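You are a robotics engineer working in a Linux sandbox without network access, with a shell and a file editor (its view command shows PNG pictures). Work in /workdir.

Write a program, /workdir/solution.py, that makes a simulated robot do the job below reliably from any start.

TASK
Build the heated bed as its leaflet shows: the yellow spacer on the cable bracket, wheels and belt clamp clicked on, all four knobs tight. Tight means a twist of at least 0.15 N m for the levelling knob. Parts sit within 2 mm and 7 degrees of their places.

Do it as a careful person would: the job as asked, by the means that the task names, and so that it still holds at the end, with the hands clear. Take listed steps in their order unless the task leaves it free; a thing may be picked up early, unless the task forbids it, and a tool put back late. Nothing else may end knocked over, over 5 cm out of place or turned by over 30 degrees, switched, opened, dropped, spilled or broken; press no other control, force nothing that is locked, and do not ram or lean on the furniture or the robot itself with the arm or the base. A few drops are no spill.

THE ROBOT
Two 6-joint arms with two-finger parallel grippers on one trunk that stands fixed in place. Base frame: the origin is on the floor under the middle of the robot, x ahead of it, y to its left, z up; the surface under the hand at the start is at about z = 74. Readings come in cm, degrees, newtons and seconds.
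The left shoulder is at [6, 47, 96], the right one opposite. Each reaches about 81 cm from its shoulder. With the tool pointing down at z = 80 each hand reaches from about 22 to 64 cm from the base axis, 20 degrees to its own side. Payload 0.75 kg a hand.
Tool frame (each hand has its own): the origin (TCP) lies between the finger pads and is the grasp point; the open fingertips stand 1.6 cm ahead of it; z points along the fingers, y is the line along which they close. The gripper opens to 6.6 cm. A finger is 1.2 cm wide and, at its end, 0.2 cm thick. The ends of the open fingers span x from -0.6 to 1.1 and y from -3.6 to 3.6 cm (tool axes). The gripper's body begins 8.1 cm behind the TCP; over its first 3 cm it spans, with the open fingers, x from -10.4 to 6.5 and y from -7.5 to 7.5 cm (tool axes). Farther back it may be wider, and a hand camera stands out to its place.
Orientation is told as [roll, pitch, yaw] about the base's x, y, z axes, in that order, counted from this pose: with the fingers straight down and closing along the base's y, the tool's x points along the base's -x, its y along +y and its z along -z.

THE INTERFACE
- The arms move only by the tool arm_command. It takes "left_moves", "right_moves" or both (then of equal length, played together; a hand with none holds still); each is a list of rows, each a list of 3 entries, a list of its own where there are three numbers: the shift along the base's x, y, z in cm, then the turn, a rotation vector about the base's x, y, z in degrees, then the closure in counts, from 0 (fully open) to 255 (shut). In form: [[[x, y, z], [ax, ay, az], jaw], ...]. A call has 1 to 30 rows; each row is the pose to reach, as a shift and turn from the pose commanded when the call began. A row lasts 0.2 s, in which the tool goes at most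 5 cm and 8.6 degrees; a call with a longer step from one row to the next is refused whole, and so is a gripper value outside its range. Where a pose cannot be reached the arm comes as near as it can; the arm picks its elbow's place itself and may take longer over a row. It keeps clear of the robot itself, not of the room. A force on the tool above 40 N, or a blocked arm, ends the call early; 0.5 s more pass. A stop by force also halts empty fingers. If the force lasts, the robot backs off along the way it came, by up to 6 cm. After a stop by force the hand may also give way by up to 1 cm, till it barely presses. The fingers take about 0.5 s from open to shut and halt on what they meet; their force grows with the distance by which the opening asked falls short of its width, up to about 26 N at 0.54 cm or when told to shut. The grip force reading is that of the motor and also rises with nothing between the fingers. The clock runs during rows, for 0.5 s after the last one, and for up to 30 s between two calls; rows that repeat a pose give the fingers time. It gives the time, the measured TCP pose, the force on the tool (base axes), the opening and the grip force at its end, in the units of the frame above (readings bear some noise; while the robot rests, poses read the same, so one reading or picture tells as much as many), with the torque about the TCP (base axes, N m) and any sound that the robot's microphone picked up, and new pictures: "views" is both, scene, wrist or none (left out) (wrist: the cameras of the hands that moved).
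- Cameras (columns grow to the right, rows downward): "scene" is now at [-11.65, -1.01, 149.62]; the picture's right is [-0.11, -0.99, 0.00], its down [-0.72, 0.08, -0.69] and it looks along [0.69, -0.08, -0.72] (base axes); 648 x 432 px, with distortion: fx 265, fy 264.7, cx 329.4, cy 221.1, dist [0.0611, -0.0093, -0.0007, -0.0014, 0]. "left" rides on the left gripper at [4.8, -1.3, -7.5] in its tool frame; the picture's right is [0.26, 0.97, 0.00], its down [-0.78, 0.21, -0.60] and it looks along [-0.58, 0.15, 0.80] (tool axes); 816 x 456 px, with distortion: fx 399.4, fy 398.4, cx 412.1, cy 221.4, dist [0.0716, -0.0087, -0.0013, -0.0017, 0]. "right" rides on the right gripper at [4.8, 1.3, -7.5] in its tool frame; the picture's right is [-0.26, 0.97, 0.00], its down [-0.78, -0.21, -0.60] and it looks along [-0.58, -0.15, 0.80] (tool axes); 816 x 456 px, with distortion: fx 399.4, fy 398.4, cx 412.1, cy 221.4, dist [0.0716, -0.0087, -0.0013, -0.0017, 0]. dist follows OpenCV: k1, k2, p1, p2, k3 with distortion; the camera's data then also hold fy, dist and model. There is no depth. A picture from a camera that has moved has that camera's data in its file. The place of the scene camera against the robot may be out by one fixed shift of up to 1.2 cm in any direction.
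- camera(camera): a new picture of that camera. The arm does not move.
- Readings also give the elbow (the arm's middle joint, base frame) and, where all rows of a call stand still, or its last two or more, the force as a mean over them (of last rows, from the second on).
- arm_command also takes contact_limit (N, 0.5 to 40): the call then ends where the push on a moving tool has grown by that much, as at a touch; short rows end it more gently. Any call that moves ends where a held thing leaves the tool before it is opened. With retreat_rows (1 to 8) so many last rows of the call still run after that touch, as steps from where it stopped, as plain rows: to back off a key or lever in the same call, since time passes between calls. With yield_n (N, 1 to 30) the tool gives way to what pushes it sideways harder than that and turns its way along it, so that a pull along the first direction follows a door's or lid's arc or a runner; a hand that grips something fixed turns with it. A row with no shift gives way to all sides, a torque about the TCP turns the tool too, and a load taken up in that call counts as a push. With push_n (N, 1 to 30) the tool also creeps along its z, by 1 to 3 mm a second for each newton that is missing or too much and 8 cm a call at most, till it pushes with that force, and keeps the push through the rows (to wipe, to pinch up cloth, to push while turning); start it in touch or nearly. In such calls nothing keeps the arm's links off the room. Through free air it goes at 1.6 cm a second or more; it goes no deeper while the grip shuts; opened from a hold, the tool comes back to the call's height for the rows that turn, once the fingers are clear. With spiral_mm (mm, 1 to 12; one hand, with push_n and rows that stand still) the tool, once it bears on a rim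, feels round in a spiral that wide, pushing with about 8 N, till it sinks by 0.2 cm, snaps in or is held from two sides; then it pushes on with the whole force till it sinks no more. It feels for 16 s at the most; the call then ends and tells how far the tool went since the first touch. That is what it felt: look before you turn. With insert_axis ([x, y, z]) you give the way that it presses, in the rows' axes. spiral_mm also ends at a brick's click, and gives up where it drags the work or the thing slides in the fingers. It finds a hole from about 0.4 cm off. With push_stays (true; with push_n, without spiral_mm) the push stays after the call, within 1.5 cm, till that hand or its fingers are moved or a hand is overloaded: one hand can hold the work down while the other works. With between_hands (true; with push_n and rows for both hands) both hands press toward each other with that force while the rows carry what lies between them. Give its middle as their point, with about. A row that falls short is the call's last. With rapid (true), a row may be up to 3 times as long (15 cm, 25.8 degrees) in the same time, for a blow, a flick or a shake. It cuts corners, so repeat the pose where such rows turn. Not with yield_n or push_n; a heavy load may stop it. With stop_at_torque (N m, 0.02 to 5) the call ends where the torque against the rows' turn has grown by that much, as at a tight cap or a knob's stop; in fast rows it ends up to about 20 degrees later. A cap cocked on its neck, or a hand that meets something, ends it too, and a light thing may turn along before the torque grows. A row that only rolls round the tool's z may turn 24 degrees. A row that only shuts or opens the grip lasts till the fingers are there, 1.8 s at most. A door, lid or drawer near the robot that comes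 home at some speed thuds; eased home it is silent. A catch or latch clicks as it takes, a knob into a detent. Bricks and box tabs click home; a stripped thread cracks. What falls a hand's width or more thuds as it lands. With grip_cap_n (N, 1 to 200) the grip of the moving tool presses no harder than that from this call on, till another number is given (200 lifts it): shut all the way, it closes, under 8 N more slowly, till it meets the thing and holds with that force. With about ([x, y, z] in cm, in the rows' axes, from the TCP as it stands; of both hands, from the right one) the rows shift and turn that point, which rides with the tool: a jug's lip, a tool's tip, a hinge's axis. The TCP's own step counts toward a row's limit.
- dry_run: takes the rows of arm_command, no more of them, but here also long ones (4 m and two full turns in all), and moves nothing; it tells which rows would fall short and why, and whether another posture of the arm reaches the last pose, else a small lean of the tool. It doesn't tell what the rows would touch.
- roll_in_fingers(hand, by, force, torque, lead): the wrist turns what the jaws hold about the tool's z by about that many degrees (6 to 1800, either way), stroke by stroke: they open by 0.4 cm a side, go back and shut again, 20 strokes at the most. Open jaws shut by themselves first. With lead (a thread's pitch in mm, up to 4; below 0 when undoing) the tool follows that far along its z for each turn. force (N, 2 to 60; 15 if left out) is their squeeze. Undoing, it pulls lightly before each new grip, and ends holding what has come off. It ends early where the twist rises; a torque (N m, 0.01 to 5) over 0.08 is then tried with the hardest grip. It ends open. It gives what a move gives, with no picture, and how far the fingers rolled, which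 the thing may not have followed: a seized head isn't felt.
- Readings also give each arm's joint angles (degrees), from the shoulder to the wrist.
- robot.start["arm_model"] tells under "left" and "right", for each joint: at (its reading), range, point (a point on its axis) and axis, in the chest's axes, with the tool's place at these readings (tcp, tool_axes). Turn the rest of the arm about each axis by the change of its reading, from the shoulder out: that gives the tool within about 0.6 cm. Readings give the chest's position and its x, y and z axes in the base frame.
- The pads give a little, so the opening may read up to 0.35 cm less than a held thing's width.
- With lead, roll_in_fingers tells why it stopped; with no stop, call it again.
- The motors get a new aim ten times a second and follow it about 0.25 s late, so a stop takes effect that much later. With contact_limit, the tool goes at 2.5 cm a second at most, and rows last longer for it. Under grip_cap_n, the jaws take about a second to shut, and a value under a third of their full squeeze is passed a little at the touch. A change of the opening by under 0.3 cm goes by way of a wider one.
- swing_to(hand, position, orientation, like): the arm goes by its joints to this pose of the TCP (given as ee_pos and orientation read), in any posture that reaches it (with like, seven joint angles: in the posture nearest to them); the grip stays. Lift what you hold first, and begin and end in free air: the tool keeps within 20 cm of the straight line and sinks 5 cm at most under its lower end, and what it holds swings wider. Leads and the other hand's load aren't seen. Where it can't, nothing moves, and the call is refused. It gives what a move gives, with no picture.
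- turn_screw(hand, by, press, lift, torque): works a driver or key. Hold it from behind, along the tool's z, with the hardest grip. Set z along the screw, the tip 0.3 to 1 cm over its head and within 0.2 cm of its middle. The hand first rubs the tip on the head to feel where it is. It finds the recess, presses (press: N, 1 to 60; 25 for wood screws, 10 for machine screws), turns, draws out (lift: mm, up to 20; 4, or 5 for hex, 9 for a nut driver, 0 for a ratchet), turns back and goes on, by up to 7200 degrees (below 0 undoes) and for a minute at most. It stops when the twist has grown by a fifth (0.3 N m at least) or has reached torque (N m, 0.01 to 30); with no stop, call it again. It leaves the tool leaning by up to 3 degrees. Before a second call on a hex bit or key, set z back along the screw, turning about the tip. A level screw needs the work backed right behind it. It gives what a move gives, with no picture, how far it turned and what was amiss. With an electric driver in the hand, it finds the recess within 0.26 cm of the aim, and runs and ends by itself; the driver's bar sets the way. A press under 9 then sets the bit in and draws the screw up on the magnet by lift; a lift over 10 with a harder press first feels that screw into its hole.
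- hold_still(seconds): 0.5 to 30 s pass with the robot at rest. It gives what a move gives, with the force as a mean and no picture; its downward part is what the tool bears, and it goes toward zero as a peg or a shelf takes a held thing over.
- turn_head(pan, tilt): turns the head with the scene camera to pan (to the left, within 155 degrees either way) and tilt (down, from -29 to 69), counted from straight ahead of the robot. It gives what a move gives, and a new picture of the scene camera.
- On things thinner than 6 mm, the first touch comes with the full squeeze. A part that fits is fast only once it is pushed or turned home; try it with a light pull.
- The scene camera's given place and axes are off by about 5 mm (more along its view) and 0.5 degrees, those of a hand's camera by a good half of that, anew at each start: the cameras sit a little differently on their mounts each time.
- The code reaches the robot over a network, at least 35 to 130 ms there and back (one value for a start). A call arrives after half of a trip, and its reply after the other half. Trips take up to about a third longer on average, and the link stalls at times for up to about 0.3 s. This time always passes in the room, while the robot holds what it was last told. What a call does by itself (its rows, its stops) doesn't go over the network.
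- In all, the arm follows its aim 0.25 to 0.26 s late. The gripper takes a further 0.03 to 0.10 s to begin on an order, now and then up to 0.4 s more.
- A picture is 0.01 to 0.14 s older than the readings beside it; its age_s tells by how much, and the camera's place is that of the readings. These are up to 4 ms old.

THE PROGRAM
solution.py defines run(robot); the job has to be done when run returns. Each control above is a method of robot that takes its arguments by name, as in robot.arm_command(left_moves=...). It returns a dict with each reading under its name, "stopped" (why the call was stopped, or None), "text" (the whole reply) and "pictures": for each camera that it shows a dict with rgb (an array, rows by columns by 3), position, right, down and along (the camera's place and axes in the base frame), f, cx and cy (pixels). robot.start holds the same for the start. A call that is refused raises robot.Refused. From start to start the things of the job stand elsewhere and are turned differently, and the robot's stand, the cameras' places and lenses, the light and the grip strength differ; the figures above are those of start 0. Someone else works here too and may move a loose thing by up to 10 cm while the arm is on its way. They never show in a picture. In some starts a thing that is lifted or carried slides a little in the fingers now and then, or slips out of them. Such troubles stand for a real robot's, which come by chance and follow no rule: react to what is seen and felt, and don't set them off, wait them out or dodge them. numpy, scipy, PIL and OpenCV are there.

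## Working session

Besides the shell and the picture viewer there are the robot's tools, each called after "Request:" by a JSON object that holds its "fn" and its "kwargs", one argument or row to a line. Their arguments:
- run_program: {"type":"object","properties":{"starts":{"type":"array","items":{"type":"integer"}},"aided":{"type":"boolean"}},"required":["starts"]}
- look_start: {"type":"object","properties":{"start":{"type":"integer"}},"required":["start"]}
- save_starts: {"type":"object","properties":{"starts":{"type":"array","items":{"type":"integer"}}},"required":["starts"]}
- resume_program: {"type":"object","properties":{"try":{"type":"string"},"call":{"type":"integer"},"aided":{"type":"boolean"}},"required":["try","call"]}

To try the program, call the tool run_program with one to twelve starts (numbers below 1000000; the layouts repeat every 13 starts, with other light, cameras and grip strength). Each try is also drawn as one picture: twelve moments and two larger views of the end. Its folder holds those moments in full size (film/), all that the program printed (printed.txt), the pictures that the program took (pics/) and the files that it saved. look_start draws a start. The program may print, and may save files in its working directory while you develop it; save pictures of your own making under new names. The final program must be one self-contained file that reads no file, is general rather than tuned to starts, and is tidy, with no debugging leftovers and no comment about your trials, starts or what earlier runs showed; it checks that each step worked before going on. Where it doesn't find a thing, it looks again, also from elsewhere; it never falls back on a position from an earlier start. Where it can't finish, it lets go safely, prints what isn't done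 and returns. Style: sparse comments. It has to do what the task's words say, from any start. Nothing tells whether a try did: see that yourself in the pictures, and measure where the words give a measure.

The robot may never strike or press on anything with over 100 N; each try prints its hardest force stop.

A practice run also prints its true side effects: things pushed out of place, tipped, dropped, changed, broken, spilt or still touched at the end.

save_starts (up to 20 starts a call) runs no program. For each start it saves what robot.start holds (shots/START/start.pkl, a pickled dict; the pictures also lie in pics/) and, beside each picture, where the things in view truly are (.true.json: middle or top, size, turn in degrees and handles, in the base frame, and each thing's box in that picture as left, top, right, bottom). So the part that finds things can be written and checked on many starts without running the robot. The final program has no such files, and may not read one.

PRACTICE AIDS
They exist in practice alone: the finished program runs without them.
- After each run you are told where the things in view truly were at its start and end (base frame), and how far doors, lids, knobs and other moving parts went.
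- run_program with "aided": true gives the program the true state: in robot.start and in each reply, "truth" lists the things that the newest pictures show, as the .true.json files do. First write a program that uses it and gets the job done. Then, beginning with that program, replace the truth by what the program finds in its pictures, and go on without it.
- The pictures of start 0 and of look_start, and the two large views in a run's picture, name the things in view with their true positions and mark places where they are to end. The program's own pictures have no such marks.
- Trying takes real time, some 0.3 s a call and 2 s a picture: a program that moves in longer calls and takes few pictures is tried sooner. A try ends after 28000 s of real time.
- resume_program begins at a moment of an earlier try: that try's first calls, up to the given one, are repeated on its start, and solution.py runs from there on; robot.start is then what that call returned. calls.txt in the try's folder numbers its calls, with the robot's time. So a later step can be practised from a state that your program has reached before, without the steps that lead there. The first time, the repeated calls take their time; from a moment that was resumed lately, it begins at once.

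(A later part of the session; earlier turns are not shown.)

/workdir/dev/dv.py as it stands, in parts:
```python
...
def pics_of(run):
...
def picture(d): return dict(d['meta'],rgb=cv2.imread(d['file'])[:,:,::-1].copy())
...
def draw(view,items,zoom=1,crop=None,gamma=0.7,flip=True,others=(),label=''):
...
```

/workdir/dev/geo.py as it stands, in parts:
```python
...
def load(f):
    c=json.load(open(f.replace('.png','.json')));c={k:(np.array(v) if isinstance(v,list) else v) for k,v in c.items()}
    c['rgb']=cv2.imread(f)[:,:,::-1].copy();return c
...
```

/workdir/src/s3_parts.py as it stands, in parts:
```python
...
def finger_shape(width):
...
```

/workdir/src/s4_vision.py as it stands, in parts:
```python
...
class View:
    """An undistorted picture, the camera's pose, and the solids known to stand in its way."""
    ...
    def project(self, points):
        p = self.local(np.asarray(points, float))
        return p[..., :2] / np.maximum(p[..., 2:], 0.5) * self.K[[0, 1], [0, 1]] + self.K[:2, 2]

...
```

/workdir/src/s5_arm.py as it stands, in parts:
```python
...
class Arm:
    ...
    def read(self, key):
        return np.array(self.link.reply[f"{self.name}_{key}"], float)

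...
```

```bash
cd /workdir && cat src/s1_geom.py src/s2_shape.py src/s3_parts.py
```

```text
"""Assembles the heated bed: bracket, spacers, carriage, wheels, belt clamp, knobs.

Units are cm and degrees. Poses are 4x4 matrices in the base frame.
"""
import itertools

import cv2
import numpy as np
from scipy.optimize import least_squares
from scipy.spatial import ConvexHull
from scipy.spatial.transform import Rotation

# ---------------------------------------------------------------- geometry

UP = np.array([0.0, 0.0, 1.0])
TOOL_DOWN = np.diag([-1.0, 1.0, -1.0])
norm = np.linalg.norm
inv = np.linalg.inv


def turn(vector):
    return cv2.Rodrigues(np.radians(np.asarray(vector, float)))[0]


def turn_of(R):
    return Rotation.from_matrix(R).as_rotvec(degrees=True)


def rot_y(angle):
    c, s = np.cos(np.radians(angle)), np.sin(np.radians(angle))
    return np.array([[c, 0, s], [0, 1, 0], [-s, 0, c]])


def rot_z(angle):
    c, s = np.cos(np.radians(angle)), np.sin(np.radians(angle))
    return np.array([[c, -s, 0], [s, c, 0], [0, 0, 1]])


def pose(position=(0, 0, 0), R=None):
    T = np.eye(4)
    T[:3, 3] = position
    if R is not None:
        T[:3, :3] = R
    return T


def flat(x, y, z, yaw=0.0):
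    return pose((x, y, z), rot_z(yaw))


def apply(T, points):
    return np.asarray(points, float) @ T[:3, :3].T + T[:3, 3]


def shifted(T, shift):
    return pose(T[:3, 3] + shift, T[:3, :3])


def nudged(T, delta):
    """T shifted by delta[:3] and turned about its own origin by delta[3:]."""
    return pose(T[:3, 3] + delta[:3], turn(delta[3:]) @ T[:3, :3])


def difference(A, B):
    return np.r_[A[:3, 3] - B[:3, 3], turn_of(A[:3, :3] @ B[:3, :3].T)]


def heading(v):
    return float(np.degrees(np.arctan2(v[1], v[0])))


def yaw_of(T):
    return heading(T[:3, 0])


def tilt_of(T):
    return float(np.degrees(np.arccos(np.clip(T[2, 2], -1, 1))))


def wrap(angle, period=360.0):
    return (angle + period / 2) % period - period / 2


def unit(v):
    return v / np.maximum(norm(v, axis=-1, keepdims=True), 1e-9)


def onto(a, b):
    """The least rotation that takes direction a to direction b."""
    axis = np.cross(a, b)
    return turn(unit(axis) * np.degrees(np.arctan2(norm(axis), a @ b)))


# ---------------------------------------------------------------- kinematics

UPPER_ARM, FOREARM, HAND, ELBOW_OFFSET = 30.59, 30.0, 19.975, 11.22
REACH = 59.6
TABLE = 74.0


def shoulder(side):
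    """side is 1 for the right arm and -1 for the left one."""
    return np.array([6.0, -47.0 * side, 96.0])


def chain(side, q):
    """Tool pose, and a point on each joint's axis with that axis."""
    base = shoulder(side)
    A = rot_z(side * q[0])
    elbow = base + (A @ rot_y(q[1] + ELBOW_OFFSET))[:, 2] * UPPER_ARM
    B = A @ rot_y(q[1] + q[2])
    wrist = elbow + B[:, 2] * FOREARM
    C = B @ rot_z(side * q[3])
    R = C @ rot_y(q[4]) @ rot_z(side * q[5])
    points = np.array([base, base, elbow, wrist, wrist, wrist])
    axes = np.array([side * UP, A[:, 1], A[:, 1], side * B[:, 2], C[:, 1], side * R[:, 2]])
    return pose(wrist + R[:, 2] * HAND, R), points, axes


def forward(side, q):
    return chain(side, q)[0]


def stretch(side, T):
    return norm(T[:3, 3] - T[:3, 2] * HAND - shoulder(side))


def joints(side, T):
    w = T[:3, 3] - T[:3, 2] * HAND - shoulder(side)
    d = np.clip(norm(w), 1.0, UPPER_ARM + FOREARM - 1e-3)
    bend = np.degrees(np.arccos((d * d - UPPER_ARM ** 2 - FOREARM ** 2) / (2 * UPPER_ARM * FOREARM)))
    rise = np.degrees(np.arccos(w[2] / norm(w))
                      - np.arccos((d * d + UPPER_ARM ** 2 - FOREARM ** 2) / (2 * UPPER_ARM * d)))
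    W = (rot_z(heading(w)) @ rot_y(rise + bend)).T @ T[:3, :3]
    return np.array([side * heading(w), rise - ELBOW_OFFSET, bend + ELBOW_OFFSET, side * heading(W[:, 2]),
                     np.degrees(np.arccos(W[2, 2])), side * heading([-W[2, 0], W[2, 1]])])


# ---------------------------------------------------------------- shapes

def hull_planes(points):
    planes = ConvexHull(np.asarray(points, float)).equations
    return planes[np.unique(planes.round(4), axis=0, return_index=True)[1]]


def circle(centre, radius, count, start=0.0, sweep=360.0):
    closed = abs(sweep) >= 360
    a = np.radians(start + np.linspace(0, sweep, count, endpoint=not closed))
    return np.c_[centre[0] + radius * np.cos(a), centre[1] + radius * np.sin(a)]


def rectangle(x0, x1, y0, y1):
    return np.array([[x0, y0], [x1, y0], [x1, y1], [x0, y1]], float)


class Shape:
    """Edge samples that a camera can match, and convex solids that hide them.

    A sample holds: point (3), tangent (3), lighter side (1 left of the tangent seen from
    above, -1 right, 0 unknown), and whether it is fine detail.
    """

    def __init__(self):
        self.samples = np.zeros((0, 8))
        self.rods = []
        self.solids = []

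    def add(self, points, tangents, light=0, fine=False):
        rows = np.zeros((len(points), 8))
        rows[:, :3], rows[:, 3:6], rows[:, 6], rows[:, 7] = points, tangents, light, fine
        self.samples = np.vstack([self.samples, rows])

    def line(self, a, b, count, **kind):
        a, b = np.asarray(a, float), np.asarray(b, float)
        self.add(a + np.outer((np.arange(count) + 0.5) / count, b - a), unit(b - a), **kind)

    def loop(self, corners, z, count, closed=True, **kind):
        corners = np.c_[corners, np.full(len(corners), z)]
        for k in range(len(corners) - (not closed)):
            self.line(corners[k], corners[(k + 1) % len(corners)], count, **kind)

    def ring(self, centre, radius, z, count, start=0.0, sweep=360.0, **kind):
        rim = circle(centre, radius, count, start, sweep)
        out = unit(rim - centre)
        self.add(np.c_[rim, np.full(count, z)], np.c_[-out[:, 1], out[:, 0], np.zeros(count)], **kind)

    def block(self, corners, z0, z1):
        self.solids.append(hull_planes([(x, y, z) for x, y in corners for z in (z0, z1)]))

    def box(self, corners, z0, z1, count, **kind):
        self.block(corners, z0, z1)
        self.loop(corners, z0, count, **kind)
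        self.loop(corners, z1, count, **kind)
        for x, y in corners:
            self.line((x, y, z0), (x, y, z1), max(2, count // 2), **kind)

    def rod(self, centre, radius, z0, z1, count, fine=False):
        self.block(circle(centre, radius, 16), z0, z1)
        self.rods.append((centre[0], centre[1], radius, z0, z1, count, fine))

    def seen_from(self, eye):
        """All samples, with the two outlines that each rod has from the eye."""
        rows = [self.samples]
        for x, y, radius, z0, z1, count, fine in self.rods:
            away = np.array([eye[0] - x, eye[1] - y])
            half = np.degrees(np.arccos(min(1.0, radius / max(norm(away), 1e-6))))
            for px, py in circle((x, y), radius, 2, heading(away) - half, 2 * half):
                row = np.tile([px, py, 0, 0, 0, 1, 0, fine], (count, 1))
                row[:, 2] = z0 + (z1 - z0) * (np.arange(count) + 0.5) / count
                rows.append(row)
        return np.vstack(rows)


def hidden(eye, points, solids, margin):
    """Which points have one of the solids, grown by the margin, between them and the eye."""
    rays = points - eye
    covered = np.zeros(len(points), bool)
    for planes in solids:
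        rate = rays @ planes[:, :3].T
        gap = margin - planes[:, :3] @ eye - planes[:, 3]
        along = gap / np.where(np.abs(rate) < 1e-9, 1e-9, rate)
        enter = np.where(rate <= -1e-9, along, 0.0).max(axis=1)
        leave = np.where(rate > -1e-9, along, 1.0).min(axis=1)
        covered |= (enter < leave) & (enter < 1)
    return covered


# ---------------------------------------------------------------- the kit and the gripper

PLATE_HALF, PLATE_TOP, SCREW_TOP = 11.75, 0.3, 3.6
SCREWS = np.array([(-8.5, 8.5), (8.5, 8.5), (8.5, -8.5), (-8.5, -8.5)])
FINGERTIP, PAD_MIDDLE, OPEN = 1.6, 0.35, 6.6


def plate_shape():
    """Its y axis points to the edge with the connector, which stands beside the first screw."""
    shape = Shape()
    outline = rectangle(-PLATE_HALF, PLATE_HALF, -PLATE_HALF, PLATE_HALF)
    shape.block(outline, 0, PLATE_TOP)
    shape.loop(outline, PLATE_TOP, 36, light=-1)
    for screw in SCREWS:
        shape.rod(screw, 0.195, PLATE_TOP + 0.1, SCREW_TOP - 0.1, 7)
    connector = rectangle(-6.6, -5.0, 9.12, 10.12)
    shape.box(connector, PLATE_TOP, 0.92, 4, fine=True)
    shape.block(connector, 0.92, 1.12)
    lanes = np.linspace(7.084, -7.042, 25)
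    for k, y in enumerate(lanes):
        for sign in (1, -1):
            shape.line((-9.8, y - 0.15 * sign, PLATE_TOP), (9.8, y - 0.15 * sign, PLATE_TOP), 12,
                       light=sign, fine=True)
        if k < 24:
            end = (-1) ** k
            shape.line((10.5 * end, lanes[k + 1], PLATE_TOP), (10.5 * end, y, PLATE_TOP), 3, light=end, fine=True)
            shape.line((10.2 * end, lanes[k + 1], PLATE_TOP), (10.2 * end, y, PLATE_TOP), 1, light=-end, fine=True)
    return shape


def finger_shape(width):
    wedge = [(x, y, z) for z, far, near, thick in ((FINGERTIP, -0.08, 0.82, 0.2), (-3.6, -1.15, 2.0, 2.2))
             for x in (far, near) for y in (0, thick)]
    root = [(x, y, z) for x, z in ((2, -3.5), (-1.15, -3.5), (2.85, -4.5), (3.2, -5.5), (3, -6.8), (-1.8, -6.8))
            for y in (0, 2.3)]
    shape = Shape()
    for sign in (1, -1):
        for points in (wedge, root):
            shape.solids.append(hull_planes([(x, sign * (y + width / 2), z) for x, y, z in points]))
    return shape


PLATE = plate_shape()
```

```bash
cd /workdir && cat src/s4_vision.py src/s6_calib.py
```

```text
# ---------------------------------------------------------------- pictures

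class View:
    """An undistorted picture, the camera's pose, and the solids known to stand in its way."""

    def __init__(self, picture, camera=None, screens=()):
        rgb = np.asarray(picture["rgb"])[:, :, :3].astype(np.float32) / 255
        self.K = np.array([[picture["f"], 0, picture["cx"]],
                           [0, picture.get("fy", picture["f"]), picture["cy"]], [0, 0, 1]])
        self.size = rgb.shape[1], rgb.shape[0]
        dist = np.asarray(picture.get("dist", np.zeros(5)), float)
        u, v = cv2.initUndistortRectifyMap(self.K, dist, None, self.K, self.size, cv2.CV_32FC1)
        self.rgb = np.clip(cv2.remap(rgb, u, v, cv2.INTER_CUBIC, borderMode=cv2.BORDER_REPLICATE), 0, 1)
        self.valid = (u > 2) & (v > 2) & (u < self.size[0] - 3) & (v < self.size[1] - 3)
        self.lab = cv2.GaussianBlur(cv2.cvtColor(self.rgb, cv2.COLOR_RGB2Lab), (0, 0), 0.7)
        self.camera = stated_pose(picture) if camera is None else camera
        self.screens = list(screens)
        self.slopes = {}

    @property
    def eye(self):
        return self.camera[:3, 3]

    def local(self, points):
        return (points - self.eye) @ self.camera[:3, :3]

    def project(self, points):
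        p = self.local(np.asarray(points, float))
        return p[..., :2] / np.maximum(p[..., 2:], 0.5) * self.K[[0, 1], [0, 1]] + self.K[:2, 2]

    def cast(self, pixels, z):
        """Where the rays through these pixels meet the level z."""
        p = (np.asarray(pixels, float) - self.K[:2, 2]) / self.K[[0, 1], [0, 1]]
        rays = np.concatenate([p, np.ones_like(p[..., :1])], axis=-1) @ self.camera[:3, :3].T
        return self.eye + rays * (z - self.eye[2]) / np.minimum(rays[..., 2:], -1e-3)

    def within(self, pixels):
        u, v = np.moveaxis(np.rint(pixels).astype(int), -1, 0)
        inside = (u >= 0) & (v >= 0) & (u < self.size[0]) & (v < self.size[1])
        return inside & self.valid[v * inside, u * inside]

    def shows(self, points, others=()):
        points = np.atleast_2d(np.asarray(points, float))
        clear = self.within(self.project(points)) & (self.local(points)[:, 2] > 1)
        for shape, T, margin in [*self.screens, *others]:
            back = inv(T)
            clear[clear] = ~hidden(apply(back, self.eye), apply(back, points[clear]), shape.solids, margin)
        return clear

    def slope(self, blur):
        """Colour gradients, scaled so that a step gives about its height."""
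        if blur not in self.slopes:
            soft = cv2.GaussianBlur(self.lab, (0, 0), blur) * float(1.25 * np.hypot(blur, 1.0))
            self.slopes[blur] = np.stack([cv2.Sobel(soft, cv2.CV_32F, 1, 0, ksize=1),
                                          cv2.Sobel(soft, cv2.CV_32F, 0, 1, ksize=1)], axis=2)
        return self.slopes[blur]


def stated_pose(picture):
    axes = np.array([picture["right"], picture["down"], picture["along"]], float).T
    u, _, vt = np.linalg.svd(axes)
    return pose(picture["position"], u @ vt)


def sample(image, pixels):
    pixels = pixels.astype(np.float32)
    return cv2.remap(image, pixels[..., 0], pixels[..., 1], cv2.INTER_LINEAR, borderMode=cv2.BORDER_REPLICATE)


def edges_in(view, shape, T, others=(), fine=True):
    """The shape's visible samples: rows of its table, points, pixels, normals and lighter sides."""
    eye = apply(inv(T), view.eye)
    rows = shape.seen_from(eye)
    index = np.flatnonzero(~hidden(eye, rows[:, :3], shape.solids, -0.02) & (fine | (rows[:, 7] == 0)))
    index = index[view.shows(apply(T, rows[index, :3]), others)]
    points = apply(T, rows[index, :3])
    pixels = view.project(points)
    along = view.project(points + 0.01 * rows[index, 3:6] @ T[:3, :3].T) - pixels
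    normals = unit(np.c_[along[:, 1], -along[:, 0]])
    return index, points, pixels, normals, rows[index, 6]


def strength(change, light):
    """How well a colour change across an edge fits it, from 0 to 1."""
    height = np.where(light == 0, norm(change, axis=-1), np.maximum(change[..., 0] * light, 0))
    return height ** 2 / (height ** 2 + 4.0 ** 2), height


def edge_peaks(view, pixels, normals, light, span):
    """Offsets along each normal at which the picture has an edge, and how clear each one is."""
    steps = np.arange(-span - 1, span + 1.01, 0.5)
    line = pixels[:, None] + steps[None, :, None] * normals[:, None]
    side = normals[:, None, ::-1] * [1, -1]
    profile = sum(sample(view.lab, line + k * side) for k in (-1.5, 0, 1.5)) / 3
    clear, height = strength(3.0 * (profile[:, 2:] - profile[:, :-2]), light[:, None])
    before, here, after = height[:, :-2], height[:, 1:-1], height[:, 2:]
    peak = (here > before) & (here >= after) & (here > 1.2)
    offsets = steps[2:-2] + 0.25 * (before - after) / np.minimum(before - 2 * here + after, -1e-6) * peak
    return offsets, peak * clear[:, 1:-1] * np.sqrt(here / np.maximum(height.max(axis=1, keepdims=True), 1e-6))


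def nearest_peak(offsets, clear, expected, width):
    score = clear * np.exp(-0.5 * ((offsets - expected[:, None]) / width) ** 2)
    best = score.argmax(axis=1)
    rows = np.arange(len(best))
    return offsets[rows, best], score[rows, best]


def pixel_rates(view, points, normals, pivot):
    """Pixels moved along the normals per cm of shift and per degree of turn about the pivot."""
    p = view.local(points)
    n = normals * view.K[[0, 1], [0, 1]] / p[:, 2:]
    push = np.c_[n, -(n * p[:, :2]).sum(axis=1) / p[:, 2]] @ view.camera[:3, :3].T
    return np.c_[push, np.radians(np.cross(points - pivot, push))]


def belief(shift, angle, axes=None):
    """Information matrix of a pose known to within these spreads along and about the axes."""
    frame = np.kron(np.eye(2), np.eye(3) if axes is None else axes)
    spread = np.r_[np.broadcast_to(shift, 3), np.broadcast_to(angle, 3)]
    return frame @ np.diag(spread ** -2.0) @ frame.T


class Fit:
    """A fitted pose, the share of the visible edges that match, and what the picture adds to the prior."""

    def __init__(self, T, match=0.0, count=0, information=np.zeros((6, 6))):
        self.T, self.match, self.count, self.information = T, match, count, information


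def fit(view, shape, T, prior, mean=None, spans=(6, 3, 2, 2), others=()):
    """Moves the shape from T until its edges lie on those of the picture."""
    mean = T if mean is None else mean
    for span in spans:
        _, points, pixels, normals, light = edges_in(view, shape, T, others, fine=span <= 3)
        if len(points) < 8:
            return Fit(T)
        offsets, clear = edge_peaks(view, pixels, normals, light, span + 1)
        rates = pixel_rates(view, points, normals, T[:3, 3])
        away, delta = difference(T, mean), np.zeros(6)
        for width in span * np.array([0.8, 0.6, 0.5, 0.4, 0.4]):
            found, weight = nearest_peak(offsets, clear, rates @ delta, width)
            scale = 1 / (0.15 * span) ** 2 / (1 + weight.sum() / 12)
            information = scale * (rates.T * weight) @ rates
            delta = np.linalg.solve(information + prior, scale * (rates.T * weight) @ found - prior @ away)
        T = nudged(T, delta)
    return Fit(T, float(weight.mean()), len(points), information)


def sweep(view, shape, starts, shifts, blur, others=(), fine=False, most=160):
    """Scores every start pose under every shift; returns (score, pose) of each start's best, best first."""
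    slope, best = view.slope(blur), []
    for T in starts:
        _, points, _, normals, light = edges_in(view, shape, T, others, fine)
        if len(points) < 8:
            continue
        some = np.linspace(0, len(points) - 1, min(most, len(points))).astype(int)
        pixels = view.project(points[some][None] + shifts[:, None])
        inside = view.within(pixels)
        u, v = np.moveaxis(np.rint(pixels).astype(int), -1, 0) * inside
        g, n = slope[v, u], normals[some].astype(np.float32)
        across = g[:, :, 0] * n[:, :1] + g[:, :, 1] * n[:, 1:]
        along = norm(g[:, :, 0] * n[:, 1:] - g[:, :, 1] * n[:, :1], axis=-1)
        height = np.maximum(strength(across, light[some])[1] - along, 0)
        score = (inside * height / (height + 10.0)).mean(axis=1)
        best.append((float(score.max()), shifted(T, shifts[score.argmax()])))
    return sorted(best, key=lambda item: -item[0])


def grid(radius, step, axes=np.eye(3)[:2]):
    ticks = np.arange(-int(radius / step), int(radius / step) + 1) * step
    flat_grid = np.array(list(itertools.product(ticks, ticks)))
    return flat_grid[norm(flat_grid, axis=1) <= radius + 1e-6] @ axes


# ---------------------------------------------------------------- calibration

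CALIBRATION_SPREAD = np.r_[1.5, 0.4, 0.4, 3, 3, 3, [0.4] * 3, [0.4] * 3, 0.3, 0.3, 0.15]


def fit_plate(view, guess, radius, others=()):
    """The plate near the guess, with a search wide enough for a camera that is off by the radius."""
    starts = [nudged(guess, np.r_[0, 0, 0, 0, 0, a * radius]) for a in (-1.2, -0.6, 0, 0.6, 1.2)]
    found = sweep(view, PLATE, starts, grid(radius, radius / 14), max(1.5, round(0.6 * radius)), others)
    if not found:
        return Fit(guess)
    prior = belief(radius / 3, radius)
    spans = [s for s in (16, 12, 8, 4) if s <= 4 * radius]
    rough = fit(view, PLATE, found[0][1], prior, guess, spans, others).T
    return fit(view, PLATE, rough, prior, guess, (3, 2, 2, 1.5), others)


def solve_calibration(arms, sights, plate):
    """Joint offsets, camera mounts and base shifts that bring all sights of the plate together."""
    def residuals(x):
        T = nudged(plate, np.r_[x[0], x[1], 0, 0, 0, x[2]])
        errors = [x[:3] / 3]
        for k, arm in enumerate(arms):
            arm.calibrate(x[3 + 15 * k:18 + 15 * k])
            errors.append(arm.calibration / CALIBRATION_SPREAD)
        for arm, q, seen, weight in sights:
            errors.append(weight @ difference(inv(arm.tool_at(q) @ arm.mount) @ T, seen))
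        return np.concatenate(errors)

    start = np.concatenate([np.zeros(3)] + [arm.calibration for arm in arms])
    x = least_squares(residuals, start, loss="soft_l1", f_scale=1.5, max_nfev=25).x
    errors = norm(residuals(x)[len(x):].reshape(-1, 6), axis=1)
    return nudged(plate, np.r_[x[0], x[1], 0, 0, 0, x[2]]), errors


def sight_of(arm, view, found):
    spread = inv(found.information + belief(2, 5)) + np.diag(np.square([0.02] * 3 + [0.08] * 3))
    frame = np.kron(np.eye(2), view.camera[:3, :3].T)
    weight = np.linalg.cholesky(inv(frame @ spread @ frame.T)).T
    return arm, arm.motors(), inv(view.camera) @ found.T, weight
```

```bash
cd /workdir && cat src/s5_arm.py dev/harness.py dev/e4.py dev/e5.py dev/dv.py dev/build.sh
```

```text
# ---------------------------------------------------------------- arms

class Trouble(Exception):
    pass


class Link:
    """The robot and its latest readings."""

    def __init__(self, robot):
        self.robot, self.reply = robot, robot.start

    def call(self, name, **arguments):
        try:
            reply = getattr(self.robot, name)(**arguments)
        except self.robot.Refused as refusal:
            raise Trouble(f"{name} was refused: {refusal}") from None
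        self.reply = {**self.reply, "stopped": None, **reply}
        return reply


class Arm:
    """Works in true poses: the calibration links them to the motors' readings, the lag model to the commands."""

    FRICTION = np.array([0.25, 0.62, 0.45, 0.15, 0.15, 0.33])
    LOWEST = np.array([-170, -100, 20, -120, 8, -168])
    HIGHEST = np.array([170, 66, 172, 120, 122, 168])

    def __init__(self, link, name):
        self.link, self.name, self.side = link, name, 1 if name == "right" else -1
        self.stated_mount = inv(self.reading()) @ stated_pose(link.robot.start["pictures"][name])
        self.calibrate(np.zeros(15))
        self.doubt = 0.5
        self.way = np.ones(6)
        self.learnt = np.zeros((2, 6))
        self.aim = forward(self.side, self.motors() - self.sag(self.motors()))
        self.jaw = 0

    def calibrate(self, values):
        self.calibration = values
        self.offsets, self.base = values[:6], pose(values[12:15])
        self.mount = nudged(self.stated_mount, values[6:12])

    def read(self, key):
        return np.array(self.link.reply[f"{self.name}_{key}"], float)

    def reading(self):
        R = Rotation.from_euler("xyz", self.read("orientation"), degrees=True).as_matrix()
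        return pose(self.read("ee_pos"), R @ TOOL_DOWN)

    def motors(self):
        return joints(self.side, self.reading())

    def tool_at(self, q):
        return self.base @ forward(self.side, q + self.offsets)

    @property
    def tool(self):
        return self.tool_at(self.motors())

    @property
    def width(self):
        return float(self.read("width"))

    def solve(self, T):
        q = joints(self.side, inv(self.base) @ T) - self.offsets
        q[5] = wrap(q[5])
        return q

    def reaches(self, T, limit=REACH):
        q = self.solve(T)
        return (stretch(self.side, inv(self.base) @ T) < limit
                and bool(np.all((q > self.LOWEST) & (q < self.HIGHEST))))

    def posed(self, point, roll=0.0, lean=0.0):
        """Tool at the point, leaning away from the shoulder, rolled from where the camera is on the near side."""
        return pose(point, rot_z(heading(point - shoulder(self.side))) @ rot_y(-lean) @ rot_z(roll) @ TOOL_DOWN)

    def sag(self, q):
        T, points, axes = chain(self.side, q)
        weights = np.where(np.arange(6)[:, None] < 3, points[3], T[:3, 3])
        levers = (axes * np.cross(weights - points, -UP)).sum(axis=1)
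        return levers * [0, 0.021, 0.025, 0.05, 0.02, 0]

    def lag(self, q, way):
        """How far the joints stay from their command while they slide this way."""
        return self.sag(q) - self.FRICTION * way + self.learnt[(way > 0).astype(int), np.arange(6)]

    def rows(self, commands):
        """Joint commands as poses that are no further apart than a row may go."""
        last, poses = joints(self.side, self.aim), []
        for q in commands:
            step = difference(forward(self.side, q), forward(self.side, last))
            count = int(max(norm(step[:3]) / 4.3, norm(step[3:]) / 7.8)) + 1
            poses += [forward(self.side, last + (q - last) * (k + 1) / count) for k in range(count)]
            last = q
        return poses

    def relative(self, poses):
        steps = [difference(T, self.aim) for T in poses]
        return [[step[:3].tolist(), step[3:].tolist(), int(self.jaw)] for step in steps]

    def send(self, commands, **options):
        """Plays joint commands; returns why the arm stopped early, if it did."""
        poses = self.rows(commands)
        for k in range(0, len(poses), 21):
            part = poses[k:k + 21]
            reply = self.link.call("arm_command", **{f"{self.name}_moves": self.relative(part)}, **options)
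            self.aim = part[-1]
            if reply["stopped"]:
                self.forget_aim()
                return reply["stopped"]
        return None

    def forget_aim(self):
        q = self.motors()
        self.aim = forward(self.side, q - self.sag(q))

    def line(self, start, end, step):
        """Joint poses on a straight line; the wrist rolls evenly."""
        A, B = self.tool_at(start), self.tool_at(end)
        count = int(max(norm(B[:3, 3] - A[:3, 3]) / step, np.abs(end - start)[3:].max() / 7.0)) + 1
        path = []
        for s in np.arange(1, count + 1) / count:
            axis = unit(A[:3, 2] * (1 - s) + B[:3, 2] * s)
            q = self.solve(pose(A[:3, 3] * (1 - s) + B[:3, 3] * s, onto(A[:3, 2], axis) @ A[:3, :3]))
            q[5] = start[5] * (1 - s) + end[5] * s
            path.append(q)
        return path

    def plan(self, targets, step):
        """Commands that take the tool through the targets, and the way each joint slides last."""
        last, way = self.motors(), self.way.copy()
        turned, commands = last.copy(), []
        for target in targets:
            end = self.solve(target)
            for q in self.line(last, end, step):
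                way = np.where((q - turned) * way < -0.12, -way, way)
                turned = np.where((q - turned) * way > 0, q, turned)
                commands.append(q - self.lag(q, way))
            last = end
        return commands, way

    def move(self, *targets, step=3.5, rest=1, **options):
        commands, way = self.plan(targets, step)
        before = self.motors()
        stopped = self.send(commands + commands[-1:] * rest, **options)
        self.way = way
        if not stopped:
            error = self.motors() - self.solve(targets[-1])
            slid = np.abs(self.motors() - before) > 2.0
            self.learnt[(way > 0).astype(int), np.arange(6)] += 0.3 * np.clip(error, -0.5, 0.5) * slid
        return stopped

    def grip(self, width, **options):
        self.jaw = int(round(255 * np.clip(1 - width / OPEN, 0, 1)))
        self.link.call("arm_command", **{f"{self.name}_moves": self.relative([self.aim] * 3)}, **options)

    def look(self):
        picture = self.link.call("camera", camera=self.name)["pictures"][self.name]
        return View(picture, self.tool @ self.mount, [(finger_shape(self.width), self.tool, self.doubt)])

    def viewing(self, point, distance, roll=0.0, lean=0.0, above=0.15):
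        """A reachable tool pose from which the camera sees the point ahead of the fingers."""
        sight = self.mount[:3, 3] + distance * unit(self.mount[:3, 2] - above * self.mount[:3, 1])
        for more in range(0, 60, 3):
            T = self.posed(np.asarray(point, float), roll, lean + more)
            T = shifted(T, -T[:3, :3] @ sight)
            if self.reaches(T):
                return T
        return None


# ---- dev harness
import pickle,time
np.set_printoptions(suppress=True,precision=2,linewidth=200)
LOG=[]
def say(*a): print(f'[{len(LOG)}]',*a,file=open('out.txt','a'))
class Logged:
    def __init__(s,robot): s.r=robot;s.start=robot.start;s.Refused=robot.Refused
    def __getattr__(s,name):
        def f(**kw):
            r=getattr(s.r,name)(**kw)
            LOG.append(dict(name=name,kw=kw,r={k:v for k,v in r.items() if k!='pictures'},pics={c:{k:v for k,v in p.items() if k!='rgb'} for c,p in r.get('pictures',{}).items()}))
            for c,p in r.get('pictures',{}).items(): cv2.imwrite(f'p{len(LOG)-1:03d}_{c}.png',p['rgb'][:,:,::-1])
            return r
        return f
_look=Arm.look
def _look2(self):
    v=_look(self);LOG[-1].update(camera=v.camera,tool=self.tool,calibration=self.calibration.copy(),mount=self.mount);return v
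Arm.look=_look2
def save(): pickle.dump(LOG,open('log.pkl','wb'))
def extra(reply):
    return ' | '.join(l for l in reply['text'].split('\n') if not l.startswith(('left_','right_','chest','head pan','t:','left joints','right joints')))
def truth_of(link,name): return [t for t in link.reply.get('truth',[]) if name in t['name']]
def state(arm,tag,T=None):
    say(tag,'t',arm.link.reply['t'],'tool',arm.tool[:3,3],'' if T is None else f'err {difference(arm.tool,T)}','F',arm.read('force'),'T',arm.read('wrist_torque'),'w',arm.width,extra(arm.link.reply))
def run(robot):
    try: main(Logged(robot))
    finally: save()
def park(arm):
    T=arm.tool;arm.move(shifted(T,[0,0,max(0,90-T[2,3])]),arm.posed(np.array([32,-38.*arm.side,98])))
def calib(link,arms,plate):
    sights=[]
    for arm in arms:
        for k,(roll,lean,dist) in enumerate([(0,0,32),(0,-18,24),(0,20,22),(-75,0,28),(-150,15,24),(75,0,28),(150,15,24)]):
            T=arm.viewing(plate[:3,3],dist,roll,lean)
            if T is None or T[2,3]<83: say('skip',k);continue
            st=arm.move(T);v=arm.look();f=fit_plate(v,plate,6 if k<2 else 2)
            if f.match>.3:
                sights.append(sight_of(arm,v,f));plate,e=solve_calibration(arms,sights,plate)
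            say(arm.name,k,st,round(f.match,2),f.count,difference(f.T,plate),'e',e[-1].round(1))
        arm.doubt=.12;say(arm.calibration);park(arm)
    say('plate',plate[:3,3],yaw_of(plate),e.round(1))
    return plate
def main(robot):
    link=Link(robot);L,R=Arm(link,'left'),Arm(link,'right');T=robot.start['truth']
    t=truth_of(link,'plate')[0];plate=flat(*t['centre'][:2],74,t['yaw'])
    park(R);plate=calib(link,[L,R],plate)
    for name in ('short','tall','wheel','clamp','knob'):
        t=min([t for t in T if name in t['name']],key=lambda t:abs(norm(np.array(t['centre'])-shoulder(1))-45));c=np.array(t['centre']);say(name,t)
        for roll,lean,d in ((0,-15,13.5),(0,25,15),(80,0,13.5)):
            P=R.viewing(c,d,roll,lean)
            if P is None: continue
            R.move(shifted(R.tool,[0,0,3]),shifted(P,[0,0,3]),P);R.look();state(R,name,P)
    R.move(shifted(R.tool,[0,0,5]))
    r=link.call('dry_run',right_moves=R.relative([R.posed(np.array([22.3,-37.9,85])),R.posed(np.array([22.3,-37.9,75.7]))]));say(r)
    r=link.call('dry_run',right_moves=R.relative([R.posed(np.array([40,-37.9,85]))]));say(r)
"dev helpers: loads src/*.py into this namespace"
import glob,pickle,json,sys,os,time
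for _f in sorted(glob.glob('/workdir/src/s*.py')): exec(compile(open(_f).read(),_f,'exec'))
from mont import mont
np.set_printoptions(suppress=True,precision=3,linewidth=180)
def rpy2R(a): return Rotation.from_euler('xyz',a,degrees=True).as_matrix()@TOOL_DOWN
def pics_of(run):
    run=run if run.startswith('/') else glob.glob(f'/workdir/runs/{run}*')[0]
    out=[]
    for i,e in enumerate(pickle.load(open(run+'/log.pkl','rb'))):
        for c,p in e['pics'].items():
            f=f'{run}/p{i:03d}_{c}.png'
            if not os.path.exists(f): continue
            d=dict(i=i,cam=c,file=f,meta=p,r=e['r'],e=e)
            if c!='scene':
                d['side']=1 if c=='right' else -1;d['tool']=pose(e['r'][c+'_ee_pos'],rpy2R(e['r'][c+'_orientation']));d['width']=e['r'][c+'_width']
            out.append(d)
    return out
def picture(d): return dict(d['meta'],rgb=cv2.imread(d['file'])[:,:,::-1].copy())
def truth(start):
    seen={}
    for c in ['scene','left','right']:
        for t in json.load(open(f'/workdir/shots/{start}/pics/000_{c}.true.json'))['things']: seen[(t['name'],tuple(t['centre']))]=t
    return list(seen.values())
def draw(view,items,zoom=1,crop=None,gamma=0.7,flip=True,others=(),label=''):
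    im=(255*view.rgb[:,:,::-1]**gamma).astype(np.uint8)
    E=[edges_in(view,s,T,others) for s,T in items]
    x0=y0=0
    if crop is not None:
        if isinstance(crop,int):
            c=np.vstack([e[2] for e in E]) if sum(len(e[2]) for e in E) else np.array([[400,200]]);c=(c.min(0)+c.max(0))/2;crop=(int(c[0]-crop/2),int(c[1]-crop/2),crop,crop)
        x0,y0,w,h=crop;im=cv2.copyMakeBorder(im,600,600,600,600,cv2.BORDER_CONSTANT)[y0+600:y0+600+h,x0+600:x0+600+w]
    im=cv2.resize(im,None,fx=zoom,fy=zoom,interpolation=cv2.INTER_CUBIC)
    for e,col in zip(E,itertools.cycle([(0,255,0),(255,0,255),(0,255,255),(255,255,0)])):
        for p,n in zip(e[2],e[3]):
            q=(p-[x0,y0]+.5)*zoom-.5;t=n[::-1]*[1,-1]*1.5
            cv2.line(im,tuple(np.rint((q-t)*16).astype(int)),tuple(np.rint((q+t)*16).astype(int)),col,1,cv2.LINE_AA,4)
    im=im[::-1,::-1].copy() if flip else im
    if label: cv2.putText(im,label,(3,14),0,0.45,(0,255,255),1,cv2.LINE_AA)
    return im
#!/bin/bash
cd /workdir; cat src/s*.py dev/harness.py $(for f in "$@"; do echo dev/$f.py; done) > solution.py; python3 -m py_compile solution.py
```

```bash
cd /workdir && cat dev/models.py dev/mont.py && python3 - <<'E'
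import re
s=open('dev/dv.py').read()
s=s.replace("""    out=[]
    for i,e in enumerate(pickle.load(open(run+'/log.pkl','rb'))):
""","""    out=[];last={}
    for i,e in enumerate(pickle.load(open(run+'/log.pkl','rb'))):
        last={**last,**e['r']};e['r']=last
""")
s=s.replace("""            if c!='scene':
""","""            if c!='scene' and c+'_ee_pos' in e['r']:
""")
s+='''
def lview(d):
    "view of a picture logged with its calibrated camera"
    e=d['e']
    return View(picture(d),e['camera'],[(finger_shape(d.get('width',6.6)),e['tool'],0.12)] if 'tool' in e else [])
def crop(v,p,half=60,zoom=4,gamma=0.7,flip=True):
    c=v.project(np.array(p,float));return draw(v,[],zoom,(int(c[0]-half),int(c[1]-half),2*half,2*half),gamma,flip)
def sheet(ims,cols,name='/workdir/pics/a.png'):
    h=max(i.shape[0] for i in ims);w=max(i.shape[1] for i in ims);rows=-(-len(ims)//cols);S=np.zeros((rows*h,cols*w,3),np.uint8)
    for k,i in enumerate(ims): S[k//cols*h:k//cols*h+i.shape[0],k%cols*w:k%cols*w+i.shape[1]]=i
    cv2.imwrite(name,S);print('wrote',name,S.shape)
'''
open('dev/dv.py','w').write(s)
E
cd dev && python3 - <<'E'
from dv import *
P={d['i']:d for d in pics_of('008')}
print(open('/workdir/runs/008_start2/out.txt').read()[-5200:])
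E
```

```text
from dv import *
def rough_fingers(tool,width):
    s=Shape()
    for sg in (1,-1):
        for pts in ([(-.1,0,1.6),(.8,0,1.6),(-.1,.2,1.6),(.8,.2,1.6),(2,2.2,-3.6),(2,0,-3.6),(-1.15,0,-3.6),(-1.15,2.2,-3.6)],
                    [(x,y,z) for x,z in [(2,-3.5),(-1.15,-3.5),(2.85,-4.5),(3.2,-5.5),(3,-6.8),(-1.8,-6.8)] for y in (0,2.3)]):
            s.solids.append(hull_planes([(x,sg*(y+width/2),z) for x,y,z in pts]))
    return [(s,tool,0.35)]
def mkview(d):
    v=View(picture(d));v.screens=rough_fingers(d['tool'],d['width']);return v
PP=dict(top=.3,sx=8.5,sr=.2,y0=7.05,y1=-7.05,tw=.14,xl=-10.34,xr=10.34,cx0=-6.6,cx1=-5.0,cy0=9.1,cy1=10.2,cz=.85,cz2=1.1,ci=.15,sz=3.5,half=11.75)
def plate(p,traces=True):
    s=Shape();h=p['half'];sq=rectangle(-h,h,-h,h)
    s.block(sq,0,p['top']);s.loop(sq,p['top'],30,light=-1)
    for x in (-1,1):
        for y in (-1,1): s.rod((x*p['sx'],y*p['sx']),p['sr'],p['top']+.1,p['sz'],6)
    if traces:
        c=rectangle(p['cx0'],p['cx1'],p['cy0'],p['cy1']);i=p['ci'];s.box(c,p['top'],p['cz'],4,fine=True)
        c2=rectangle(p['cx0']+i,p['cx1']-i,p['cy0']+i,p['cy1']-i);s.block(c2,p['cz'],p['cz2']);s.loop(c2,p['cz2'],4,fine=True)
        ys=np.linspace(p['y0'],p['y1'],25);w=p['tw']
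        for k,y in enumerate(ys):
            s.line((-9.8,y-w,p['top']),(9.8,y-w,p['top']),12,light=1,fine=True);s.line((-9.8,y+w,p['top']),(9.8,y+w,p['top']),12,light=-1,fine=True)
            if k<24:
                x,sg=(p['xr'],1) if k%2==0 else (p['xl'],-1)
                s.line((x+sg*w,ys[k+1],p['top']),(x+sg*w,y,p['top']),3,light=sg,fine=True)
                s.line((x-sg*w,ys[k+1]+w,p['top']),(x-sg*w,y-w,p['top']),1,light=-sg,fine=True)
    return s
def bundle(views,poses,build,P,free,span=2.0,iters=4,prior=None,verbose=True,fixpose=False):
    "refines shape parameters and one pose a view"
    P=dict(P);poses=list(poses)
    for it in range(iters):
        s=build(P);ds=[build(dict(P,**{k:P[k]+1e-3})) for k in free]
        H=np.eye(len(free))*1.0;g=np.zeros(len(free));keep=[];res=[]
        for v,T in zip(views,poses):
            idx,pts,px,n,light=edges_in(v,s,T);eye=apply(inv(T),v.eye)
            if len(idx)<10: keep.append(None);continue
            off,cl=edge_peaks(v,px,n,light,span+1);f,w=nearest_peak(off,cl,np.zeros(len(px)),span*.6)
            A=pixel_rates(v,pts,n,T[:3,3]);B=np.array([((v.project(apply(T,d.seen_from(eye)[idx,:3]))-px)*n).sum(1)/1e-3 for d in ds]).T
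            Ai=inv((A.T*w)@A+(belief(5,10) if prior is None else prior));C=(A.T*w)@B;ga=(A.T*w)@f
            H+=(B.T*w)@B-C.T@Ai@C;g+=(B.T*w)@f-C.T@Ai@ga;keep.append((Ai,C,ga));res.append((np.sqrt((w*f*f).sum()/w.sum()),w.mean()))
        dp=np.linalg.solve(H,g)
        for k,d in zip(free,dp): P[k]+=float(d)
        poses=[T if k is None else nudged(T,k[0]@(k[2]-k[1]@dp)) for T,k in zip(poses,keep)]
    if verbose: print({k:(round(P[k],3),round(float(e),3)) for k,e in zip(free,np.sqrt(np.diag(inv(H)))*.5)},'rms,match',np.mean(res,0))
    return P,poses
def cview(d,st):
    off,mnt=pickle.load(open('/workdir/dev/calib.pkl','rb'))[st][d['side']];tool=forward(d['side'],joints(d['side'],d['tool'])+off)
    return View(picture(d),tool@mnt,rough_fingers(tool,d['width']))
def vtri(vs,uvs,metas):
    A=0;b=0
    for v,uv,m in zip(vs,uvs,metas):
        n=cv2.undistortPoints(np.array(uv,float).reshape(-1,1,2),v.K,m['dist']).ravel();d=unit(v.camera[:3,:3]@np.r_[n,1]);M=np.eye(3)-np.outer(d,d);A=A+M;b=b+M@v.eye
    return np.linalg.solve(A,b)
import cv2,numpy as np,glob,sys
def mont(ims,cols,out='/workdir/pics/a.png',s=1):
    h=max(i.shape[0] for i in ims);w=max(i.shape[1] for i in ims)
    ims=[cv2.copyMakeBorder(np.ascontiguousarray(i),0,h-i.shape[0],0,w-i.shape[1],cv2.BORDER_CONSTANT) for i in ims]
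    while len(ims)%cols: ims.append(np.zeros_like(ims[0]))
    g=np.vstack([np.hstack(ims[k:k+cols]) for k in range(0,len(ims),cols)])
    if s!=1: g=cv2.resize(g,None,fx=s,fy=s,interpolation=cv2.INTER_CUBIC if s>1 else cv2.INTER_AREA)
    cv2.imwrite(out,g)
if __name__=='__main__':
    cols=int(sys.argv[1]);s=float(sys.argv[2])
    ims=[]
    for f in sys.argv[3:]:
        i=cv2.imread(f)
        if 'left' in f or 'right' in f: i=i[::-1,::-1].copy()
        cv2.putText(i,f.split('/')[-1][:-4],(5,20),0,0.7,(0,255,255),2);ims.append(i)
    mont(ims,cols,s=s)
0.33 -0.13] F [-0.6 -0.5  1.5] T [0.01 0.09 0.01] w 6.6 taken
[63] knob t 122.6 tool [ 36.38 -34.18  78.94] err [-0.07 -0.09 -0.23  0.11 -0.45  0.13] F [0.7 1.2 2.7] T [-0.04  0.04 -0.02] w 6.6 taken
[65] {'stopped': None, 'text': "right hand would fall short: row 2 (row 2: the arm would meet the robot's body; short by 4.4 cm and 0.0 degrees; no clear posture reaches the last pose from here; it does with the tool turned by [-7.0, 13.0, 0.0] degrees about the base axes)", 'right hand would fall short': "row 2 (row 2: the arm would meet the robot's body; short by 4.4 cm and 0.0 degrees; no clear posture reaches the last pose from here; it does with the tool turned by [-7.0, 13.0, 0.0] degrees about the base axes)", 'truth': [{'name': 'heated bed plate', 'centre': [42.4, 3.1, 75.8], 'size': [23.5, 23.5, 3.6], 'yaw': -97.0, 'tilt': 0, 'foot_top_z': [74.0, 77.6]}, {'name': 'cable bracket', 'centre': [60.1, 13.2, 74.7], 'size': [5.0, 5.8, 1.4], 'yaw': -170.0, 'tilt': 0, 'foot_top_z': [74.0, 75.4]}, {'name': 'short bed spacer', 'centre': [35.5, -25.7, 74.7], 'size': [1.6, 1.6, 1.5], 'yaw': 27.0, 'tilt': 0, 'foot_top_z': [74.0, 75.5]}, {'name': 'tall bed spacer', 'centre': [61.5, -21.0, 74.9], 'size': [1.6, 1.6, 1.8], 'yaw':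 123.0, 'tilt': 0, 'foot_top_z': [74.0, 75.8]}, {'name': 'tall bed spacer', 'centre': [48.7, -15.7, 74.9], 'size': [1.6, 1.6, 1.8], 'yaw': -102.0, 'tilt': 0, 'foot_top_z': [74.0, 75.8]}, {'name': 'tall bed spacer', 'centre': [62.2, -15.5, 74.9], 'size': [1.6, 1.6, 1.8], 'yaw': 62.0, 'tilt': 0, 'foot_top_z': [74.0, 75.8]}, {'name': 'bed carriage', 'centre': [45.9, 28.8, 75.0], 'size': [19.4, 19.4, 2.1], 'yaw': -178.0, 'tilt': 0, 'foot_top_z': [74.0, 76.1]}, {'name': 'rail wheel', 'centre': [57.0, -19.4, 74.5], 'size': [2.4, 2.2, 1.0], 'yaw': 29.0, 'tilt': 0, 'foot_top_z': [74.0, 75.0]}, {'name': 'rail wheel', 'centre': [25.2, -22.7, 74.5], 'size': [2.4, 2.2, 1.0], 'yaw': 127.0, 'tilt': 0, 'foot_top_z': [74.0, 75.0]}, {'name': 'rail wheel', 'centre': [60.1, -9.7, 74.5], 'size': [2.4, 2.2, 1.0], 'yaw': 78.0, 'tilt': 0, 'foot_top_z': [74.0, 75.0]}, {'name': 'rail wheel', 'centre': [55.0, -30.2, 74.5], 'size': [2.4, 2.2, 1.0], 'yaw': -27.0, 'tilt': 0, 'foot_top_z': [74.0, 75.0]}, {'name': 'belt clamp', 'centre': [59.6, 4.5, 74.7], 'size': [1.4, 3.6, 1.4], 'yaw': -49.0, 'tilt': 0, 'foot_top_z': [74.0, 75.4]}, {'name': 'levelling knob', 'centre': [36.6, -32.6, 74.7], 'size': [4.7, 4.7, 1.4], 'yaw': 60.0, 'tilt': 0, 'foot_top_z': [74.0, 75.4]}, {'name': 'levelling knob', 'centre': [41.0, -17.1, 74.7], 'size': [4.7, 4.7, 1.4], 'yaw': 95.0, 'tilt': 0, 'foot_top_z': [74.0, 75.4]}, {'name': 'levelling knob', 'centre': [49.0, -22.9, 74.7], 'size': [4.7, 4.7, 1.4], 'yaw': 60.0, 'tilt': 0, 'foot_top_z': [74.0, 75.4]}, {'name': 'levelling knob', 'centre': [71.0, -23.2, 74.7], 'size': [4.7, 4.7, 1.4], 'yaw': 169.0, 'tilt': 0, 'foot_top_z': [74.0, 75.4]}], 'pictures': {}}
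[66] {'stopped': None, 'text': 'every row is in reach', 'every row is in reach': '', 'truth': [{'name': 'heated bed plate', 'centre': [42.4, 3.1, 75.8], 'size': [23.5, 23.5, 3.6], 'yaw': -97.0, 'tilt': 0, 'foot_top_z': [74.0, 77.6]}, {'name': 'cable bracket', 'centre': [60.1, 13.2, 74.7], 'size': [5.0, 5.8, 1.4], 'yaw': -170.0, 'tilt': 0, 'foot_top_z': [74.0, 75.4]}, {'name': 'short bed spacer', 'centre': [35.5, -25.7, 74.7], 'size': [1.6, 1.6, 1.5], 'yaw': 27.0, 'tilt': 0, 'foot_top_z': [74.0, 75.5]}, {'name': 'tall bed spacer', 'centre': [61.5, -21.0, 74.9], 'size': [1.6, 1.6, 1.8], 'yaw': 123.0, 'tilt': 0, 'foot_top_z': [74.0, 75.8]}, {'name': 'tall bed spacer', 'centre': [48.7, -15.7, 74.9], 'size': [1.6, 1.6, 1.8], 'yaw': -102.0, 'tilt': 0, 'foot_top_z': [74.0, 75.8]}, {'name': 'tall bed spacer', 'centre': [62.2, -15.5, 74.9], 'size': [1.6, 1.6, 1.8], 'yaw': 62.0, 'tilt': 0, 'foot_top_z': [74.0, 75.8]}, {'name': 'bed carriage', 'centre': [45.9, 28.8, 75.0], 'size': [19.4, 19.4, 2.1], 'yaw': -178.0, 'tilt': 0, 'foot_top_z': [74.0, 76.1]}, {'name': 'rail wheel', 'centre': [57.0, -19.4, 74.5], 'size': [2.4, 2.2, 1.0], 'yaw': 29.0, 'tilt': 0, 'foot_top_z': [74.0, 75.0]}, {'name': 'rail wheel', 'centre': [25.2, -22.7, 74.5], 'size': [2.4, 2.2, 1.0], 'yaw': 127.0, 'tilt': 0, 'foot_top_z': [74.0, 75.0]}, {'name': 'rail wheel', 'centre': [60.1, -9.7, 74.5], 'size': [2.4, 2.2, 1.0], 'yaw': 78.0, 'tilt': 0, 'foot_top_z': [74.0, 75.0]}, {'name': 'rail wheel', 'centre': [55.0, -30.2, 74.5], 'size': [2.4, 2.2, 1.0], 'yaw': -27.0, 'tilt': 0, 'foot_top_z': [74.0, 75.0]}, {'name': 'belt clamp', 'centre': [59.6, 4.5, 74.7], 'size': [1.4, 3.6, 1.4], 'yaw': -49.0, 'tilt': 0, 'foot_top_z': [74.0, 75.4]}, {'name': 'levelling knob', 'centre': [36.6, -32.6, 74.7], 'size': [4.7, 4.7, 1.4],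 'yaw': 60.0, 'tilt': 0, 'foot_top_z': [74.0, 75.4]}, {'name': 'levelling knob', 'centre': [41.0, -17.1, 74.7], 'size': [4.7, 4.7, 1.4], 'yaw': 95.0, 'tilt': 0, 'foot_top_z': [74.0, 75.4]}, {'name': 'levelling knob', 'centre': [49.0, -22.9, 74.7], 'size': [4.7, 4.7, 1.4], 'yaw': 60.0, 'tilt': 0, 'foot_top_z': [74.0, 75.4]}, {'name': 'levelling knob', 'centre': [71.0, -23.2, 74.7], 'size': [4.7, 4.7, 1.4], 'yaw': 169.0, 'tilt': 0, 'foot_top_z': [74.0, 75.4]}], 'pictures': {}}
```

```bash
cd /workdir/dev && python3 - <<'E'
from dv import *
P={d['i']:d for d in pics_of('008')}
G={'short':([37,39],[35.5,-25.7,74.7]),'tall':([41,43,45],[48.7,-15.7,74.9]),'wheel':([48,50,52],[55,-30.2,74.5]),'clamp':([54,56,58],[59.6,4.5,74.7]),'knob':([61,63],[36.6,-32.6,74.7])}
ims=[]
for n,(I,c) in G.items():
    for i in I:
        v=lview(P[i]);print(n,i,v.project(np.array(c)))
        ims.append(crop(v,c,50 if n!='knob' else 100,3 if n!='knob' else 1.5))
sheet(ims,5)
E
```

```text
Traceback (most recent call last):
  File "<stdin>", line 7, in <module>
KeyError: 37
```

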